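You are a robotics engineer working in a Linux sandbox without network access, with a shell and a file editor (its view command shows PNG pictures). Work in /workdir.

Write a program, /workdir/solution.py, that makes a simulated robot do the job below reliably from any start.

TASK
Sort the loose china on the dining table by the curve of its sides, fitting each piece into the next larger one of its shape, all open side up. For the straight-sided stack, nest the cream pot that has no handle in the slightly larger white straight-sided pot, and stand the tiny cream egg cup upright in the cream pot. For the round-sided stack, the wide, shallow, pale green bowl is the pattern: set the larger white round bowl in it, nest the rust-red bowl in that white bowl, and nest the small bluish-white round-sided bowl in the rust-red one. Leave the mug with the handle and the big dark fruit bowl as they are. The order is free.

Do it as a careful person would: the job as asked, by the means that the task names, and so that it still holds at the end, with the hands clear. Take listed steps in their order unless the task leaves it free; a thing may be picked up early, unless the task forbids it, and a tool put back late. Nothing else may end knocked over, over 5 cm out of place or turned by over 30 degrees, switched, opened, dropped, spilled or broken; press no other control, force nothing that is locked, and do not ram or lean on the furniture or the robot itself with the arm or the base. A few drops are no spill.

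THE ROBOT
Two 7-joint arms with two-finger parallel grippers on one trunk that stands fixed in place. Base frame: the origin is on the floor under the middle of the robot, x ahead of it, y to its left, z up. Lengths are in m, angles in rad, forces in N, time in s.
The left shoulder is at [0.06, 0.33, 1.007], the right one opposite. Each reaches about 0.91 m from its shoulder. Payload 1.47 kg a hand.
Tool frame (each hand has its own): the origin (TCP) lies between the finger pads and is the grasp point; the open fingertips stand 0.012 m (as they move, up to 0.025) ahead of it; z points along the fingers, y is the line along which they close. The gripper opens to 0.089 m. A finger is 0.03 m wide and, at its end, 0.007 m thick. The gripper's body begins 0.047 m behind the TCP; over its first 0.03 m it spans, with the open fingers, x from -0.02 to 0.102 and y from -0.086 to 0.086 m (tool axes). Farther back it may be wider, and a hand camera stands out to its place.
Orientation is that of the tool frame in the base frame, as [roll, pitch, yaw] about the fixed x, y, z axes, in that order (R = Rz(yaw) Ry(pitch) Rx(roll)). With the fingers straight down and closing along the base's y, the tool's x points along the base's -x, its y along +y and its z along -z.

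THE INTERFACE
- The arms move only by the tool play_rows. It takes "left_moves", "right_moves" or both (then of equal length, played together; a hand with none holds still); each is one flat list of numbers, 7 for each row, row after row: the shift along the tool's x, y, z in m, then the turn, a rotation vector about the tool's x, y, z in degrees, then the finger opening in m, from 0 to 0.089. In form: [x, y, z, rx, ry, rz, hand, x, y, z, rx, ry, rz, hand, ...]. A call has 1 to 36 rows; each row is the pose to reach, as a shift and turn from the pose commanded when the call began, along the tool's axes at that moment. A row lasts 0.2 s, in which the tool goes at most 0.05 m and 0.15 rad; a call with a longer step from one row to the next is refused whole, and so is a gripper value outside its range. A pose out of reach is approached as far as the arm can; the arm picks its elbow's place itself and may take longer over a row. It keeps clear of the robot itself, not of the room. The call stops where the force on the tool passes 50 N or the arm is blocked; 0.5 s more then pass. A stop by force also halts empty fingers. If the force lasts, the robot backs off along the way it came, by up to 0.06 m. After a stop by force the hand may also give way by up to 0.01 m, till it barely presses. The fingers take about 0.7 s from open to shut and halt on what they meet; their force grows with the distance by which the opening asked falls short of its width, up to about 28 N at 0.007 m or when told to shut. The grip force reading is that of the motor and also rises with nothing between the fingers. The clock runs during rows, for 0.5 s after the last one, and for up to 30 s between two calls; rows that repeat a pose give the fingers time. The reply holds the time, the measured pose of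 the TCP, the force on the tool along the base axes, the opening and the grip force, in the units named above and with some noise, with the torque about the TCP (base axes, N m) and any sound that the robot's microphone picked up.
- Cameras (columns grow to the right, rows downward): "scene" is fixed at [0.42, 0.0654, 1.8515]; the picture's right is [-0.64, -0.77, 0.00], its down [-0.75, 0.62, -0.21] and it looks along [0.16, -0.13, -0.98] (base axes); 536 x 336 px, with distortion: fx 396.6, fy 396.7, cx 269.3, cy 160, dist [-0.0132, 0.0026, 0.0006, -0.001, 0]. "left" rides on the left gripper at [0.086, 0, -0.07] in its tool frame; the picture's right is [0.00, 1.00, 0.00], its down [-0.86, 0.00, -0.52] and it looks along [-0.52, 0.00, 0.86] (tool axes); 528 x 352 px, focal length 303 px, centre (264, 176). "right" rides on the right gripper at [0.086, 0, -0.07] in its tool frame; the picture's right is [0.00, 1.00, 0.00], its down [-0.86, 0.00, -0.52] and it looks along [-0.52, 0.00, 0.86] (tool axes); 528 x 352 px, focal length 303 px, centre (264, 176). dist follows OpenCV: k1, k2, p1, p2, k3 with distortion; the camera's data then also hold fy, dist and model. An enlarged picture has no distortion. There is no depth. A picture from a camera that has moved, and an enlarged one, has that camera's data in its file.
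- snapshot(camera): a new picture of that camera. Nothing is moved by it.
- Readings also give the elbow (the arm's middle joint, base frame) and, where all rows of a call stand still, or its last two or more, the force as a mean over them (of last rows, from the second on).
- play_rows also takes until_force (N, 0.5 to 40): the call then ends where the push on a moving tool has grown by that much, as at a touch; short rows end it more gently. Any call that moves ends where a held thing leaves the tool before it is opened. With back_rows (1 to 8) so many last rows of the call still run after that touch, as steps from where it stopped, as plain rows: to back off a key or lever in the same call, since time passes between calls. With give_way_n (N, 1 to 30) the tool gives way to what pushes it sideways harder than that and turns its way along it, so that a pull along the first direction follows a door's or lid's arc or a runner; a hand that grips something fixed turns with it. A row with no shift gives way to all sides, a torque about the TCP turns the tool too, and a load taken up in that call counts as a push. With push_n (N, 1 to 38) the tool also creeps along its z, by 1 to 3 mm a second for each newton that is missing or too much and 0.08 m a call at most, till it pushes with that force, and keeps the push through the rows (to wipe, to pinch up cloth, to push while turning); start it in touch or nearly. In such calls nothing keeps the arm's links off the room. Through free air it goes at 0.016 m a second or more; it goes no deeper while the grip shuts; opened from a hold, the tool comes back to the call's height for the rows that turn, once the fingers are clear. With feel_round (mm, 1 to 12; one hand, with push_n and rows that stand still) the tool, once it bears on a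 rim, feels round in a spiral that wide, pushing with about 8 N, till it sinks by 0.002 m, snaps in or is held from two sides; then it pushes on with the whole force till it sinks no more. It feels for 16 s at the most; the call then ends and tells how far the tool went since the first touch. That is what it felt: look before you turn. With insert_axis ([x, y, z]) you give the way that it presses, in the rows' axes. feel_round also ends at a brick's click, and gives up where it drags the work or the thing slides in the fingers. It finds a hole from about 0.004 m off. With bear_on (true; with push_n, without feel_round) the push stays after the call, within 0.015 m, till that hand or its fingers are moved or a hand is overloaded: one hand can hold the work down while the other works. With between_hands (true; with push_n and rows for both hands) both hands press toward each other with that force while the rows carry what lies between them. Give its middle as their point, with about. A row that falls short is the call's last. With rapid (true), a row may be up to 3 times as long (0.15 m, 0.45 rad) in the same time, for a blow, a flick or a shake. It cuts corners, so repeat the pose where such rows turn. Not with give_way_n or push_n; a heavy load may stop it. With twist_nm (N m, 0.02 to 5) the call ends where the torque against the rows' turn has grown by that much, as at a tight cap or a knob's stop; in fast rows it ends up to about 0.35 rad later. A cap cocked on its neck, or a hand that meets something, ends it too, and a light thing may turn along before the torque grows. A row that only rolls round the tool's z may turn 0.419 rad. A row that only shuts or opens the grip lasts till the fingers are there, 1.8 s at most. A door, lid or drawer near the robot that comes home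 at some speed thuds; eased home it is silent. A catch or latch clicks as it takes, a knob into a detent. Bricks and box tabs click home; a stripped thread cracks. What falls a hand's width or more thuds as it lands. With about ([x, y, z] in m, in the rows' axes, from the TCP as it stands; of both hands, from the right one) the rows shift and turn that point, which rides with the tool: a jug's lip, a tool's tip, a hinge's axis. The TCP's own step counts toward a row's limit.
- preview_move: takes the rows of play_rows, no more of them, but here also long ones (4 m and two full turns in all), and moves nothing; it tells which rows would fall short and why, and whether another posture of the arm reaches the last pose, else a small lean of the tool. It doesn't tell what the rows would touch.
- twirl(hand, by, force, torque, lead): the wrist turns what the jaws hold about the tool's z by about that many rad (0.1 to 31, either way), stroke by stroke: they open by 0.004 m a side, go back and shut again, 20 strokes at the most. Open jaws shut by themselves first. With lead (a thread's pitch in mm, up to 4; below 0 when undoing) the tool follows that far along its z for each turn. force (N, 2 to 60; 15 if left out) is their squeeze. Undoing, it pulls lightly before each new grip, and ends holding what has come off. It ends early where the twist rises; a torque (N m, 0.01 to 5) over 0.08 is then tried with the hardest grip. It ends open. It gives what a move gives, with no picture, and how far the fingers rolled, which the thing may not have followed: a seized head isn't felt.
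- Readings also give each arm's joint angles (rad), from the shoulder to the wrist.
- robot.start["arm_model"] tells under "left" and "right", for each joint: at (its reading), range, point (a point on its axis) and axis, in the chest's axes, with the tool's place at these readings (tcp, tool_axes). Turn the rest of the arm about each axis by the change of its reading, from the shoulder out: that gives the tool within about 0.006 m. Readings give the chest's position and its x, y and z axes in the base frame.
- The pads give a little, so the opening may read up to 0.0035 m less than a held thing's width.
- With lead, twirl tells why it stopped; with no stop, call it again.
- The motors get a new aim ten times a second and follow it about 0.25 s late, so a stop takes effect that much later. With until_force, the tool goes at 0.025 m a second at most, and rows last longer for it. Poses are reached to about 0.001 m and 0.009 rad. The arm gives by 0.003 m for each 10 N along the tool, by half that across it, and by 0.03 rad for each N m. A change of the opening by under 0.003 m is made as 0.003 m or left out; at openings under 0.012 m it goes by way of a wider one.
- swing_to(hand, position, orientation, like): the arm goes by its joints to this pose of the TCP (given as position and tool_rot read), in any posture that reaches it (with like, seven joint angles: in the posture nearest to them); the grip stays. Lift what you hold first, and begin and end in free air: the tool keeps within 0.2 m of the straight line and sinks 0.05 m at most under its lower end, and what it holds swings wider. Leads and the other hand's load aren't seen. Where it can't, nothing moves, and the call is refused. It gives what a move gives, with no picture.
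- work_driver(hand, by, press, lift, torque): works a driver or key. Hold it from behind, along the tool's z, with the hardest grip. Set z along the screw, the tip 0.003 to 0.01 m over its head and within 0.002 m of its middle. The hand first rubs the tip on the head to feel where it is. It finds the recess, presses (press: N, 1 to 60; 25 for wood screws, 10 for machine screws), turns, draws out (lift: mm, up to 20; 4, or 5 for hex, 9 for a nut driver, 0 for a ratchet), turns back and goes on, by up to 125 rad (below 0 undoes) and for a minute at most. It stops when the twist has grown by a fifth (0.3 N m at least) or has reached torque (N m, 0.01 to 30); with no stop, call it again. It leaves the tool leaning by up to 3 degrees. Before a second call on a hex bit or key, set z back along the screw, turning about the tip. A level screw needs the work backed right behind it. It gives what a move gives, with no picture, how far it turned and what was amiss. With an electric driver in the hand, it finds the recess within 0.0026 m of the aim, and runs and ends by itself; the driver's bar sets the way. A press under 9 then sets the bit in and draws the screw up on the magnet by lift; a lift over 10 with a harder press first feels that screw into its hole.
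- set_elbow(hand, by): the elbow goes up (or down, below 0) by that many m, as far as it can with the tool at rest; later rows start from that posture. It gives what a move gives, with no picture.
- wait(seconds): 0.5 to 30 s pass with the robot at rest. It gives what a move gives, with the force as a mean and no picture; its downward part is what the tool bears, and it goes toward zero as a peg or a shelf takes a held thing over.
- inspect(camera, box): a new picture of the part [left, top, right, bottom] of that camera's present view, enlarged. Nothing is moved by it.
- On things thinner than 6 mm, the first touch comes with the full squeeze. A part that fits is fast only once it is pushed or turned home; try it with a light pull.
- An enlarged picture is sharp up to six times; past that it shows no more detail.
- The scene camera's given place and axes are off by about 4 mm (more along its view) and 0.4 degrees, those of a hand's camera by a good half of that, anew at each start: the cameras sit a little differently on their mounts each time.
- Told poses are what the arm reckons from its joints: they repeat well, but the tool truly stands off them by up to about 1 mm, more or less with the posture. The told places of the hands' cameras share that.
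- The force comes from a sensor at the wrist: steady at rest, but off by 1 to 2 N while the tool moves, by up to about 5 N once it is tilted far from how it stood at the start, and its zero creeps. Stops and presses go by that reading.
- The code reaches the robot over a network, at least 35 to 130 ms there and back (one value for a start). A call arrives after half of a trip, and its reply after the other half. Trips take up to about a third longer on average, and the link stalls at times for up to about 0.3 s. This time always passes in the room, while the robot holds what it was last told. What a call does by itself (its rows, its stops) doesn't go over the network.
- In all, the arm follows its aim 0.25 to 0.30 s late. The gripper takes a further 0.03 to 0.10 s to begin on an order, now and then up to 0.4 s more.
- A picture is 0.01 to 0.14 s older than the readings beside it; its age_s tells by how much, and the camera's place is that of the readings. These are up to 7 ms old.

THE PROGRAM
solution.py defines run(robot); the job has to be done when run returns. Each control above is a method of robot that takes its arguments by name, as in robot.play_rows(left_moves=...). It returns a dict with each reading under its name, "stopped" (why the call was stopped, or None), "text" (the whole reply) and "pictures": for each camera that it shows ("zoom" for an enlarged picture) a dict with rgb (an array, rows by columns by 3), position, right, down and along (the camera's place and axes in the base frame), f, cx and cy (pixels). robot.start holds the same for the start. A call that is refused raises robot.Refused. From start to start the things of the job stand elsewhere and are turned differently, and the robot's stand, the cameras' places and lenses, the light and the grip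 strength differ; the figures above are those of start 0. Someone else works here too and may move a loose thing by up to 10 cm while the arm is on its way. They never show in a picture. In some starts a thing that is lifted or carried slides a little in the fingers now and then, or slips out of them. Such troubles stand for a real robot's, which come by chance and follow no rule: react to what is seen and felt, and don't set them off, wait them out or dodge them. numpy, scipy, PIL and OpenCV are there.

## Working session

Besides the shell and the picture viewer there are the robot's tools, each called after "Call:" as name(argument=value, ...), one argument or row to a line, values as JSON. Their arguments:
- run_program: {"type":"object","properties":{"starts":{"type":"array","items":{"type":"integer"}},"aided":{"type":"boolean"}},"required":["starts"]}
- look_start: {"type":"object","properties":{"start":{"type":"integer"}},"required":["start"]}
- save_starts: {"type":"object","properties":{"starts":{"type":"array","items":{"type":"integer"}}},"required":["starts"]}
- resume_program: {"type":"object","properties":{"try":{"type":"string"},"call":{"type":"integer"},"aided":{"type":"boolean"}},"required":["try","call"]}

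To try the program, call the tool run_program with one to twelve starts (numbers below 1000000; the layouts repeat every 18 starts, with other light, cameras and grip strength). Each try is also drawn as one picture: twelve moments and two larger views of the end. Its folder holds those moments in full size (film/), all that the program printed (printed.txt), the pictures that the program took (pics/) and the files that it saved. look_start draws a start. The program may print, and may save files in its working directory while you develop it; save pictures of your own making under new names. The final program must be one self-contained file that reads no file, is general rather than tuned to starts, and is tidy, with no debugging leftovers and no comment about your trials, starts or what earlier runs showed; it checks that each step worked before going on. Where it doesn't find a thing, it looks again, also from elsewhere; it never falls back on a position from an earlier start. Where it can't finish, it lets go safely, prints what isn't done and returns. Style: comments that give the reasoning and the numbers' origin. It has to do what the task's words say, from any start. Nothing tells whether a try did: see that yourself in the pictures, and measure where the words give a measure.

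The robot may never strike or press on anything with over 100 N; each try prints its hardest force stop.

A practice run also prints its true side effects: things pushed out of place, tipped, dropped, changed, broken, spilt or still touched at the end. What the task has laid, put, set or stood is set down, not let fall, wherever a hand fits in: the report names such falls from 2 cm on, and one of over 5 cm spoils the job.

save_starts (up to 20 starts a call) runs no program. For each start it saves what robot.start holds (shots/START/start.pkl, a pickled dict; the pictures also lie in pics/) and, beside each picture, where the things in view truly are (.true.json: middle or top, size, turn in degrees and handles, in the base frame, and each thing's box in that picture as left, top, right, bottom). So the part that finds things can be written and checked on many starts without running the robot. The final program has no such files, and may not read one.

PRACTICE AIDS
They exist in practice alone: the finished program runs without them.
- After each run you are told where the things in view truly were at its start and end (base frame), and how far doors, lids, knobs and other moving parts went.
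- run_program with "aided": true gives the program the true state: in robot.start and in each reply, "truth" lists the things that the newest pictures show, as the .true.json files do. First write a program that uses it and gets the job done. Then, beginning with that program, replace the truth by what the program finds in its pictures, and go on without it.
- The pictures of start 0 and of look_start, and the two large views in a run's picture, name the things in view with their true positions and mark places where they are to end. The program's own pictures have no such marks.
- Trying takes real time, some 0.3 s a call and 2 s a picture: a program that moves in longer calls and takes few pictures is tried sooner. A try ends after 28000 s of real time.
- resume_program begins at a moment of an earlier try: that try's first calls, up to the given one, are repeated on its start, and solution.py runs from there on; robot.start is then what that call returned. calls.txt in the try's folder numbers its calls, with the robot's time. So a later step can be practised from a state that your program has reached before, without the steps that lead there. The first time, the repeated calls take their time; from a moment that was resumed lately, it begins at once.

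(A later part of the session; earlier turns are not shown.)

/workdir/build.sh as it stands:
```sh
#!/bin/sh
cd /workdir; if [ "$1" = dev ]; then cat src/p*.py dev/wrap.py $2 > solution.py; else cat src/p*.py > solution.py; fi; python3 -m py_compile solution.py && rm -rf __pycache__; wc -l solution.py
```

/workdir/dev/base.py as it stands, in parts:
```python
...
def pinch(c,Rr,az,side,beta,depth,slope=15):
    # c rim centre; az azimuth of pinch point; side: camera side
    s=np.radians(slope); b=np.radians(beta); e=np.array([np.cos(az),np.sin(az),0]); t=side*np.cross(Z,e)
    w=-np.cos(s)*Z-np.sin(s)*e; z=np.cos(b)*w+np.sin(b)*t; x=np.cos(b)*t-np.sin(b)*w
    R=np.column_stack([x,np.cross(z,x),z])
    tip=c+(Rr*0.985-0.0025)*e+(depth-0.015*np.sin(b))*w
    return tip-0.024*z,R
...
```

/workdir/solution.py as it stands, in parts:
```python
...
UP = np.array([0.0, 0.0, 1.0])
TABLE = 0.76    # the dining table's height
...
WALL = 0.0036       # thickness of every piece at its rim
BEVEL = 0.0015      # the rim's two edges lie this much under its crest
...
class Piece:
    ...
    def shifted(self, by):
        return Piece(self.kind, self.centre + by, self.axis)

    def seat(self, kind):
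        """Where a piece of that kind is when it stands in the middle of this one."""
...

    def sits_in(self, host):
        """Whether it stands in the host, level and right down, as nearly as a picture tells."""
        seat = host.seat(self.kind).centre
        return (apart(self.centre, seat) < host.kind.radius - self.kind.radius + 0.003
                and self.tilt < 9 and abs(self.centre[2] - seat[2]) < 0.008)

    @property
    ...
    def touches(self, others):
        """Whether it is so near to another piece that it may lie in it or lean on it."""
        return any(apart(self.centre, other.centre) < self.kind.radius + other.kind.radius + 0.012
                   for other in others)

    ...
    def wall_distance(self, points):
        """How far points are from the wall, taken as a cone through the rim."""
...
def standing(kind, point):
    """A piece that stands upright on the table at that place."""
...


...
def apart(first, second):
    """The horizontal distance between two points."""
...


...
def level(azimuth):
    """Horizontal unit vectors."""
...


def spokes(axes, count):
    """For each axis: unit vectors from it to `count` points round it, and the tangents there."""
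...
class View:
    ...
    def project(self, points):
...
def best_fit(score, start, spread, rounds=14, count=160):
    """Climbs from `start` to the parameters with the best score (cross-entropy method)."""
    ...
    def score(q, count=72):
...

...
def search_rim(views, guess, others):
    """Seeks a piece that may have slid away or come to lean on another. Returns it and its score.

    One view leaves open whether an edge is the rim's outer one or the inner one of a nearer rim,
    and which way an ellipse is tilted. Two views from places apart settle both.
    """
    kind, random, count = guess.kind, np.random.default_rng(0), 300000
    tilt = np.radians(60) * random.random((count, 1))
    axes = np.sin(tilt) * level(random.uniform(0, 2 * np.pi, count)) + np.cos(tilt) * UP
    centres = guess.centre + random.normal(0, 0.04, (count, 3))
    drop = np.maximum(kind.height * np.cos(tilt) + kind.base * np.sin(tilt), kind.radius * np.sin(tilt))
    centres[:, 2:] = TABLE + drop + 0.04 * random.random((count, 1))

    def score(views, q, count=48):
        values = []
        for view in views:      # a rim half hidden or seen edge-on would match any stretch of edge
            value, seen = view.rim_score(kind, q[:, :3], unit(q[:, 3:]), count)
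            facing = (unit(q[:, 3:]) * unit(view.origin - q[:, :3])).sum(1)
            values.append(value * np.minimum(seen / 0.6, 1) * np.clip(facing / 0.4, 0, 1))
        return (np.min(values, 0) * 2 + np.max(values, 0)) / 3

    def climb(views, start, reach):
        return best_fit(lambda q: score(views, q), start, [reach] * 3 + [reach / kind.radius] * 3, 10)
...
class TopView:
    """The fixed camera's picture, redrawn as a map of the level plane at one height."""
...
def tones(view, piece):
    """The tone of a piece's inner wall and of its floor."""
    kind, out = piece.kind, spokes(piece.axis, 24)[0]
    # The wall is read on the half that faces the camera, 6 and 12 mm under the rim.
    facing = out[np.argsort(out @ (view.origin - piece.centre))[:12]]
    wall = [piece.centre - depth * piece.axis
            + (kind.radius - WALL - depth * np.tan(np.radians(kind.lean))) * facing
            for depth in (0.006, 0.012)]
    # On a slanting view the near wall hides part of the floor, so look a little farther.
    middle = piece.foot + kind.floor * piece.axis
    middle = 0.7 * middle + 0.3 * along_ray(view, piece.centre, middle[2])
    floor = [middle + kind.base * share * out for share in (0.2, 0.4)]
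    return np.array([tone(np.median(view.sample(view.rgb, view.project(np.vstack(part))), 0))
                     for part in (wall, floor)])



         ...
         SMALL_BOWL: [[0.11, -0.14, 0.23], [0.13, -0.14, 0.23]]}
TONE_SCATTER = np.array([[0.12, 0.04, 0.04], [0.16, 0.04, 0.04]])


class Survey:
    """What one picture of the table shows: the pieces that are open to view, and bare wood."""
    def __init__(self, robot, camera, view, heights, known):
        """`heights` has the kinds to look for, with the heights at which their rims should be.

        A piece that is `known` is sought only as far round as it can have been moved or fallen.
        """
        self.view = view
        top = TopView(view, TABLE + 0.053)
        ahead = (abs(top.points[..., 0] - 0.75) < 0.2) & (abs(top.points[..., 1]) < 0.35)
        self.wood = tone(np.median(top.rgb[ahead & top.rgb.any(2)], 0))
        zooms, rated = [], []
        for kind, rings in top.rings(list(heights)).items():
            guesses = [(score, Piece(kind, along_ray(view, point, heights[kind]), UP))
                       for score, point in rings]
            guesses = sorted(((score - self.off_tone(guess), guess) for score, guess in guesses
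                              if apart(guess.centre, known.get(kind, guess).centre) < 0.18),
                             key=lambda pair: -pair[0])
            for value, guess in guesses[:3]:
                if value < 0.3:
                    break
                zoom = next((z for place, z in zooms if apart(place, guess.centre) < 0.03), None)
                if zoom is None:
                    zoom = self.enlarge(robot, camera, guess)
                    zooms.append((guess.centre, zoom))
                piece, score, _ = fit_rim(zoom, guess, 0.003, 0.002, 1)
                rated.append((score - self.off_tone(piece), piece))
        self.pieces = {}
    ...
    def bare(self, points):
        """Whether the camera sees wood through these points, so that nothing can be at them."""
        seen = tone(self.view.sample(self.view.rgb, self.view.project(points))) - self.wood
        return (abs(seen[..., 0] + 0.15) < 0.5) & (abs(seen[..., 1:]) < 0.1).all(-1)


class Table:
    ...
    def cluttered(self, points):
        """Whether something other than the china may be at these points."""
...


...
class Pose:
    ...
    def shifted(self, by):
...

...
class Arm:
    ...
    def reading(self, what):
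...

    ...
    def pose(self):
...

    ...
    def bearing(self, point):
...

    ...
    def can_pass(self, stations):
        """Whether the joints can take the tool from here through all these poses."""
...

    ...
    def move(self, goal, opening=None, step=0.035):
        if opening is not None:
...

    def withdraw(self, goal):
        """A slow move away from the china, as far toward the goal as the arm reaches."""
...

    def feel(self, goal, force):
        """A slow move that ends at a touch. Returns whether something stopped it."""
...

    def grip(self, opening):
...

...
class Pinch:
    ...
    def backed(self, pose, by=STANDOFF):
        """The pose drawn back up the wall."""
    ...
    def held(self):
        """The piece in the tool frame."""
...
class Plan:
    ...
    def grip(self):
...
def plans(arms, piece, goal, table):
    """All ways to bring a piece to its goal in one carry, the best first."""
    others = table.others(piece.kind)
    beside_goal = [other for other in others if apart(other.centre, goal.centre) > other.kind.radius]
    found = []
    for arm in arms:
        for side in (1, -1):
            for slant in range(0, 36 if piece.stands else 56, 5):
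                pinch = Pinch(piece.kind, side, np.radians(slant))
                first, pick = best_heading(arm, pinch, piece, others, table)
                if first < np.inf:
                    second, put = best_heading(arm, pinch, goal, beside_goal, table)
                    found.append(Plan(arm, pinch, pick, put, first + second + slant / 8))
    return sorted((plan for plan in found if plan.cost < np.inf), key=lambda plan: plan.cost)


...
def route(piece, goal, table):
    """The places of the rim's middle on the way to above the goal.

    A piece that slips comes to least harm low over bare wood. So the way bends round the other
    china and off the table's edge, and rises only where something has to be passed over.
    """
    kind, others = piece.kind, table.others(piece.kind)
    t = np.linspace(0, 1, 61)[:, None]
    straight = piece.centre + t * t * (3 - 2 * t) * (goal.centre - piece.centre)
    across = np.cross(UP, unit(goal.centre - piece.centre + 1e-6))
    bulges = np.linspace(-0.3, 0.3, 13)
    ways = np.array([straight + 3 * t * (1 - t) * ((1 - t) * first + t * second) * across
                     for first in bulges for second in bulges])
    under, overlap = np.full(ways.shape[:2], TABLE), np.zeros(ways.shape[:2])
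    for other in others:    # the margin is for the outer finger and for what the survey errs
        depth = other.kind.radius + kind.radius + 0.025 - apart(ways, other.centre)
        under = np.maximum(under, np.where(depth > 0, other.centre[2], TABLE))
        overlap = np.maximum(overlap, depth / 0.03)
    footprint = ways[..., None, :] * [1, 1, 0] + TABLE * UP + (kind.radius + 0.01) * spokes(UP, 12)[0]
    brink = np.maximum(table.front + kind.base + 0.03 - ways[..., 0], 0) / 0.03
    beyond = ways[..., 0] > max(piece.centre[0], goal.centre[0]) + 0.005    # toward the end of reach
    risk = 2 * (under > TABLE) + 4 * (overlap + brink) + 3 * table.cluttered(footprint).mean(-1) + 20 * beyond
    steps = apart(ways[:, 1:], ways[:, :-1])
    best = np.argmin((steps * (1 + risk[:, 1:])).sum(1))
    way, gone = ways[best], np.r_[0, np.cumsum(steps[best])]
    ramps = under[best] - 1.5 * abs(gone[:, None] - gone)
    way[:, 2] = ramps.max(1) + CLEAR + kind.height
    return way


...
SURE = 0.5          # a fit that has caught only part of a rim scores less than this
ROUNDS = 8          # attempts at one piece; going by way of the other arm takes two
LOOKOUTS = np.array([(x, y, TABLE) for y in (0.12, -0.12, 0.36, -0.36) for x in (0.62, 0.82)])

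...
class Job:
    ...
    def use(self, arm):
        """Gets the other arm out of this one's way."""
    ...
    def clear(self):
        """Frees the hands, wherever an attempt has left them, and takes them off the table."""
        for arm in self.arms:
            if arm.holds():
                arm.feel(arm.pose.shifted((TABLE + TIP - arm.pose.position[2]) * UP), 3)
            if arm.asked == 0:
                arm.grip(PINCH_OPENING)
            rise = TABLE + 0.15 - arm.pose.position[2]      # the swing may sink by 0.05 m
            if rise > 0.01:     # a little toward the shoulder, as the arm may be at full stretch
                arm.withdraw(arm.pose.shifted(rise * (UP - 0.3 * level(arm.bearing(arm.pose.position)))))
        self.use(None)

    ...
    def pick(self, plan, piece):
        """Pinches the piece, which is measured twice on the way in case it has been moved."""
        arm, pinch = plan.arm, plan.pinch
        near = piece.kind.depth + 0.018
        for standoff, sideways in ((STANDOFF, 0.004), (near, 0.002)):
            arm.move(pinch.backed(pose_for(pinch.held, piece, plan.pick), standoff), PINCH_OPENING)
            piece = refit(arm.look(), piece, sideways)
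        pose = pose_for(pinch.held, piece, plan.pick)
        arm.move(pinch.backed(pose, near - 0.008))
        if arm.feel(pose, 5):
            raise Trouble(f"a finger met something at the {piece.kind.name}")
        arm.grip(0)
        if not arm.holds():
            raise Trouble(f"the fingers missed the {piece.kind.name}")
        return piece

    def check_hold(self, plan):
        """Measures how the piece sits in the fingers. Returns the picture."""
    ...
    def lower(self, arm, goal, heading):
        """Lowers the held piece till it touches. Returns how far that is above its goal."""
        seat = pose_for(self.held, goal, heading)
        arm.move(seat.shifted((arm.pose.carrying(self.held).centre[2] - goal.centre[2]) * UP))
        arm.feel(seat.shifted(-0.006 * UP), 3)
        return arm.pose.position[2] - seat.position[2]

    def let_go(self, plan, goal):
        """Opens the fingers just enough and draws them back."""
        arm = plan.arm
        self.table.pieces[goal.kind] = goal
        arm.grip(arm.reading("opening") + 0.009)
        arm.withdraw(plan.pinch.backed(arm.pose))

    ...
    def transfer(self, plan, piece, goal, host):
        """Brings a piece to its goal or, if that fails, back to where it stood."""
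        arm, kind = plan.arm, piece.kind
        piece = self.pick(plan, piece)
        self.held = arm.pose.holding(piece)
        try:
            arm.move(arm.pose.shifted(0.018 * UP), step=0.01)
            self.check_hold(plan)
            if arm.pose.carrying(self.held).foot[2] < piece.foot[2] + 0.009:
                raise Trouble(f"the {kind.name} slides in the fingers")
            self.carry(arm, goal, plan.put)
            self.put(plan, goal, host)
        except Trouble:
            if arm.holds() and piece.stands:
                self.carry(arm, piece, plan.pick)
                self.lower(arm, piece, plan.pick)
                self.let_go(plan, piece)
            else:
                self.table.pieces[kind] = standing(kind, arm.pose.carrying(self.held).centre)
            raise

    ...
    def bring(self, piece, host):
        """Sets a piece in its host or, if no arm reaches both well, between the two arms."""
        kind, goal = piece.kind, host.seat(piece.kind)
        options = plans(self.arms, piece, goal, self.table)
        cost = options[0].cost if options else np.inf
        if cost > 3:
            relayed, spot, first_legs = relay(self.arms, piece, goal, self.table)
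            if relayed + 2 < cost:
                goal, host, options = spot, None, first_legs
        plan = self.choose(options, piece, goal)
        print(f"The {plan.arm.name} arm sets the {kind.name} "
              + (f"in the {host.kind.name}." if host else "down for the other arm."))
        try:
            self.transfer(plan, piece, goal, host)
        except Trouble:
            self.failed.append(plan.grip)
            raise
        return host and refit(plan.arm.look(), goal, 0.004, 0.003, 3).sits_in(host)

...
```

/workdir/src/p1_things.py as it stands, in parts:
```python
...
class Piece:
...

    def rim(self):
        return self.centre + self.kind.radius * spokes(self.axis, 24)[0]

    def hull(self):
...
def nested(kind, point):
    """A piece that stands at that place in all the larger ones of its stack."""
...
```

```bash
cd /workdir; ./build.sh; awk 'length>100{print FILENAME":"FNR": "length": "$0}' src/p*.py; python3 -m pyflakes solution.py 2>&1 | head; python3 - <<'E'
import re,ast
s=open('/workdir/solution.py').read(); t=ast.parse(s)
names=set()
for n in ast.walk(t):
    if isinstance(n,(ast.FunctionDef,ast.ClassDef)): names.add(n.name)
    if isinstance(n,ast.Assign):
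        for x in n.targets:
            if isinstance(x,ast.Name) and x.id.isupper(): names.add(x.id)
            if isinstance(x,ast.Attribute): names.add(x.attr)
print([n for n in names if len(re.findall(r'\b'+n+r'\b',s))<2])
E
```

```text
1203 solution.py
src/p2_see.py:73: 108:         crest, inner = self.project(outer - WALL / 2 * out + BEVEL * axes), self.project(outer - WALL * out)
src/p2_see.py:139: 104:     drop = np.maximum(kind.height * np.cos(tilt) + kind.base * np.sin(tilt), kind.radius * np.sin(tilt))
src/p2_see.py:151: 102:         return best_fit(lambda q: score(views, q), start, [reach] * 3 + [reach / kind.radius] * 3, 10)
src/p2_see.py:159: 102:         scores[np.linalg.norm((guesses - seed) * np.repeat([1, kind.radius], 3), axis=1) < 0.015] = -1
src/p2_see.py:188: 103:             line = position + (np.linspace(first, last, 8) + [0, opening / 2, 0]) * mirror @ rotation.T
src/p3_find.py:29: 101:                     totals[kind] = totals[kind] + (np.maximum(*pair) + np.add(*pair) / 2) / 2 / count
src/p4_survey.py:46: 101:             taken = any(apart(piece.centre, other.centre) < max(piece.kind.radius, other.kind.radius)
src/p6_plan.py:6: 101: HEADINGS = np.radians(np.arange(-110, 111, 10))     # about the arm's bearing; the wrist allows these
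src/p6_plan.py:53: 101:         centres = pivot + self.kind.depth * abs(slide) * self.down + turns.apply(held.centre - pivot)
src/p6_plan.py:76: 102:     room = min([other.wall_distance(points).min() for other in others] + [points[:, 2].min() - TABLE])
src/p6_plan.py:106: 101:     beside_goal = [other for other in others if apart(other.centre, goal.centre) > other.kind.radius]
src/p6_plan.py:122: 102:     cells = np.stack(np.meshgrid(np.arange(0.5, 0.8, 0.02), np.arange(-0.2, 0.21, 0.02), [TABLE]), -1)
src/p6_plan.py:156: 102:     footprint = ways[..., None, :] * [1, 1, 0] + TABLE * UP + (kind.radius + 0.01) * spokes(UP, 12)[0]
src/p6_plan.py:158: 101:     beyond = ways[..., 0] > max(piece.centre[0], goal.centre[0]) + 0.005    # toward the end of reach
src/p6_plan.py:159: 110:     risk = 2 * (under > TABLE) + 4 * (overlap + brink) + 3 * table.cluttered(footprint).mean(-1) + 20 * beyond
src/p7_job.py:47: 105:                 arm.withdraw(arm.pose.shifted(rise * (UP - 0.3 * level(arm.bearing(arm.pose.position)))))
src/p7_job.py:56: 101:             pieces += [nested(stack[count - 1], UP)] + [standing(kind, UP) for kind in stack[count:]]
src/p7_job.py:66: 101:         """Points the nearer hand's camera there, from another side than a view. Returns that arm."""
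src/p7_job.py:226: 103:             if self.use(plan.arm).can_pass([pinch.backed(pick), pick, *carry, put, pinch.backed(put)]):
python3.13: No module named pyflakes
['run']
```

```bash
cd /workdir; python3 - <<'E'
def sub(f,a,b):
    f='src/'+[x for x in __import__('os').listdir('src') if x.startswith(f)][0]
    s=open(f).read(); assert s.count(a)==1,(f,a,s.count(a)); open(f,'w').write(s.replace(a,b))
# p1
sub('p1','''        """Whether it stands in the host, level and right down, as nearly as a picture tells."""
''','''        """Whether it stands in the host, level and right down, as nearly as a picture tells.

        One picture gives a rim's place to 3 mm, its height to 8 mm and its tilt to a few degrees.
        """
''')
sub('p1','''        """Whether it is so near to another piece that it may lie in it or lean on it."""
''','''        """Whether it is within a finger's breadth of another piece, so that it may lean on it."""
''')
sub('p1','''    def rim(self):
''','''    def rim(self):
        """Points round the rim."""
''')
# p2
sub('p2','''        crest, inner = self.project(outer - WALL / 2 * out + BEVEL * axes), self.project(outer - WALL * out)
''','''        crest = self.project(outer - WALL / 2 * out + BEVEL * axes)
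        inner = self.project(outer - WALL * out)
''')
sub('p2','''    centres = guess.centre + random.normal(0, 0.04, (count, 3))
    drop = np.maximum(kind.height * np.cos(tilt) + kind.base * np.sin(tilt), kind.radius * np.sin(tilt))
''','''    centres = guess.centre + random.normal(0, 0.04, (count, 3))
    # Its lowest point, on the foot or the rim, rests on the table or up to 4 cm high on a wall.
    drop = np.maximum(kind.height * np.cos(tilt) + kind.base * np.sin(tilt),
                      kind.radius * np.sin(tilt))
    scale = np.repeat([1, kind.radius], 3)      # how far each parameter moves the rim
''')
sub('p2','''        return best_fit(lambda q: score(views, q), start, [reach] * 3 + [reach / kind.radius] * 3, 10)
''','''        return best_fit(lambda q: score(views, q), start, reach / scale, 10)
''')
sub('p2','''        scores[np.linalg.norm((guesses - seed) * np.repeat([1, kind.radius], 3), axis=1) < 0.015] = -1
''','''        scores[np.linalg.norm((guesses - seed) * scale, axis=1) < 0.015] = -1
''')
sub('p2','''            line = position + (np.linspace(first, last, 8) + [0, opening / 2, 0]) * mirror @ rotation.T
''','''            line = (np.linspace(first, last, 8) + [0, opening / 2, 0]) * mirror
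            line = position + line @ rotation.T
''')
# p3
sub('p3','''                    totals[kind] = totals[kind] + (np.maximum(*pair) + np.add(*pair) / 2) / 2 / count
''','''                    totals[kind] += (np.maximum(*pair) + np.add(*pair) / 2) / 2 / count
''')
sub('p3','''                     for part in (wall, floor)])

''','''                     for part in (wall, floor)])
''')
# p4
sub('p4','''            taken = any(apart(piece.centre, other.centre) < max(piece.kind.radius, other.kind.radius)
                        for other in self.pieces.values())
            if value > 0.3 and''','''            taken = any(apart(piece.centre, other.centre) < max(piece.kind.radius, kind.radius)
                        for kind, other in self.pieces.items())
            if value > LIKELY and''')
sub('p4','if value < 0.3:','if value < LIKELY:')
sub('p4','''TONE_SCATTER = np.array([[0.12, 0.04, 0.04], [0.16, 0.04, 0.04]])
''','''TONE_SCATTER = np.array([[0.12, 0.04, 0.04], [0.16, 0.04, 0.04]])
LIKELY = 0.3    # a rim's score less its misfit in tone; the mug and the fruit stay under this
ASTRAY = 0.18   # a piece may be moved by 0.1 m, and one that slips may skid on by a bowl's radius
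''')
sub('p4','.centre) < 0.18),','.centre) < ASTRAY),')
sub('p4','''        top = TopView(view, TABLE + 0.053)
''','''        top = TopView(view, TABLE + 0.053)      # all the rims lie within 8 mm of this height
''')
sub('p4','''        """Whether the camera sees wood through these points, so that nothing can be at them."""
''','''        """Whether the camera sees wood, lit or shaded, through these points: nothing is there."""
''')
# p6
sub('p6','''HEADINGS = np.radians(np.arange(-110, 111, 10))     # about the arm's bearing; the wrist allows these
''','''HEADINGS = np.radians(np.arange(-110, 111, 10))     # what the wrist allows about the arm's bearing
''')
sub('p6','''        centres = pivot + self.kind.depth * abs(slide) * self.down + turns.apply(held.centre - pivot)
''','''        slides = self.kind.depth * abs(slide) * self.down
        centres = pivot + slides + turns.apply(held.centre - pivot)
''')
sub('p6','''    room = min([other.wall_distance(points).min() for other in others] + [points[:, 2].min() - TABLE])
    if room < -0.002:
''','''    room = np.min([other.wall_distance(points) for other in others] + [points[:, 2] - TABLE])
    if room < -0.002:       # the finger's outline is drawn that much too large
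''')
sub('p6','''    beside_goal = [other for other in others if apart(other.centre, goal.centre) > other.kind.radius]
''','''    beside = [other for other in others if apart(other.centre, goal.centre) > other.kind.radius]
''')
sub('p6','goal, beside_goal, table','goal, beside, table')
sub('p6','''            for slant in range(0, 36 if piece.stands else 56, 5):
''','''            # A slant leaves less of the pads on the wall, but a leaning piece may need it.
            for slant in range(0, 36 if piece.stands else 56, 5):
''')
sub('p6','''    cells = np.stack(np.meshgrid(np.arange(0.5, 0.8, 0.02), np.arange(-0.2, 0.21, 0.02), [TABLE]), -1)
    cells = cells.reshape(-1, 3)
''','''    shared = np.arange(0.5, 0.8, 0.02), np.arange(-0.2, 0.21, 0.02)     # where both arms reach
    cells = np.stack(np.meshgrid(*shared, [TABLE]), -1).reshape(-1, 3)
''')
sub('p6','''    footprint = ways[..., None, :] * [1, 1, 0] + TABLE * UP + (kind.radius + 0.01) * spokes(UP, 12)[0]
    brink = np.maximum(table.front + kind.base + 0.03 - ways[..., 0], 0) / 0.03
    beyond = ways[..., 0] > max(piece.centre[0], goal.centre[0]) + 0.005    # toward the end of reach
    risk = 2 * (under > TABLE) + 4 * (overlap + brink) + 3 * table.cluttered(footprint).mean(-1) + 20 * beyond
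''','''    outline = TABLE * UP + (kind.radius + 0.01) * spokes(UP, 12)[0]
    clutter = table.cluttered(ways[..., None, :] * [1, 1, 0] + outline).mean(-1)
    brink = np.maximum(table.front + kind.base + 0.03 - ways[..., 0], 0) / 0.03
    beyond = ways[..., 0] > max(piece.centre[0], goal.centre[0]) + 0.005    # toward full stretch
    # The weights are the lengths of detour that one length of such a way is worth.
    risk = 2 * (under > TABLE) + 4 * (overlap + brink) + 3 * clutter + 20 * beyond
''')
sub('p6','''    ramps = under[best] - 1.5 * abs(gone[:, None] - gone)
''','''    ramps = under[best] - 1.5 * abs(gone[:, None] - gone)   # gentle enough for the arm's lag
''')
# p7
sub('p7','''                arm.withdraw(arm.pose.shifted(rise * (UP - 0.3 * level(arm.bearing(arm.pose.position)))))
''','''                back = -0.3 * level(arm.bearing(arm.pose.position))
                arm.withdraw(arm.pose.shifted(rise * (UP + back)))
''')
sub('p7','''            pieces += [nested(stack[count - 1], UP)] + [standing(kind, UP) for kind in stack[count:]]
''','''            pieces.append(nested(stack[count - 1], (0, 0)))
            pieces.extend(standing(kind, (0, 0)) for kind in stack[count:])
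''')
sub('p7','''        """Points the nearer hand's camera there, from another side than a view. Returns that arm."""
''','''        """Points the nearer hand's camera there, `unlike` an earlier view. Returns that arm."""
''')
sub('p7','''            if self.use(plan.arm).can_pass([pinch.backed(pick), pick, *carry, put, pinch.backed(put)]):
''','''            stations = [pinch.backed(pick), pick, *carry, put, pinch.backed(put)]
            if self.use(plan.arm).can_pass(stations):
''')
sub('p7','''ROUNDS = 8 ''','''TOUCH = 3           # N; just over what the force reading wanders while the tool moves
ROUNDS = 8 ''')
sub('p7','''arm.pose.position[2]) * UP), 3)''','''arm.pose.position[2]) * UP), TOUCH)''')
sub('p7','''        arm.feel(seat.shifted(-0.006 * UP), 3)
''','''        arm.feel(seat.shifted(-0.006 * UP), TOUCH)      # past it by twice the height's error
''')
sub('p7','''        near = piece.kind.depth + 0.018
''','''        near = piece.kind.depth + 0.018     # the fingertips stand that far over the rim
''')
sub('p7','''        if arm.feel(pose, 5):
''','''        if arm.feel(pose, TOUCH + 2):       # a finger that only brushes the wall may go on
''')
sub('p7','''        arm.grip(arm.reading("opening") + 0.009)
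''','''        arm.grip(arm.reading("opening") + 0.009)    # the pads give back 3.5 mm of this
''')
sub('p7','''            arm.move(arm.pose.shifted(0.018 * UP), step=0.01)
            self.check_hold(plan)
''','''            # A short lift first: the piece has to come along by at least half of it.
            arm.move(arm.pose.shifted(0.018 * UP), step=0.01)
            self.check_hold(plan)
''')
sub('p7','''        if cost > 3:
''','''        if cost > 3:        # near the arm's limits; a second grip counts as a cost of 2
''')
sub('p7','''LOOKOUTS = np.array(''','''# Seen from 0.36 m, these places cover the part of the table that the arms reach.
LOOKOUTS = np.array(''')
E
./build.sh; awk 'length>100{print FILENAME":"FNR": "length": "$0}' src/p*.py; grep -n -B3 -A1 '^# -----' solution.py | head -80
```

```text
1223 solution.py
21-    """An attempt did not go as planned; the message says how."""
22-
23-
24:# ---------------------------------------------------------------------------- the china
25-
--
153-            np.cos(angle) * second - np.sin(angle) * first)
154-
155-
156:# ---------------------------------------------------------------------------- pictures
157-
--
428-                     for part in (wall, floor)])
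429-
430-
431:# ---------------------------------------------------------------------------- the survey
432-
--
533-        return ~(self.survey.bare(points) | np.any(china, 0))
534-
535-
536:# ---------------------------------------------------------------------------- the arms
537-
--
735-        self.parked = True
736-
737-
738:# ---------------------------------------------------------------------------- planning
739-
--
932-    return [pose for cost, pose in sorted(rated, key=lambda pair: pair[0]) if cost < np.inf]
933-
934-
935:# ---------------------------------------------------------------------------- the job
936-
```

```bash
cd /workdir; python3 - <<'E'
def sub(f,a,b):
    f='src/'+[x for x in __import__('os').listdir('src') if x.startswith(f)][0]
    s=open(f).read(); assert s.count(a)==1,(f,a,s.count(a)); open(f,'w').write(s.replace(a,b))
sub('p4',"# a rim's score less its misfit in tone; the mug and the fruit stay under this","# for a rim's score less its misfit in tone; wood grain stays under this")
sub('p4',"# all the rims lie within 8 mm of this height","# the loose rims lie within 8 mm of this height")
sub('p6',"# the finger's outline is drawn that much too large","# more than the error of these outlines")
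sub('p6',"# gentle enough for the arm's lag","# it rises ahead of each rim")
sub('p7',"# the pads give back 3.5 mm of this","# the pads' give takes up to 3.5 mm of it")
E
./build.sh; awk 'length>100{print FILENAME":"FNR": "length": "$0}' src/p*.py
```

```text
1223 solution.py
```

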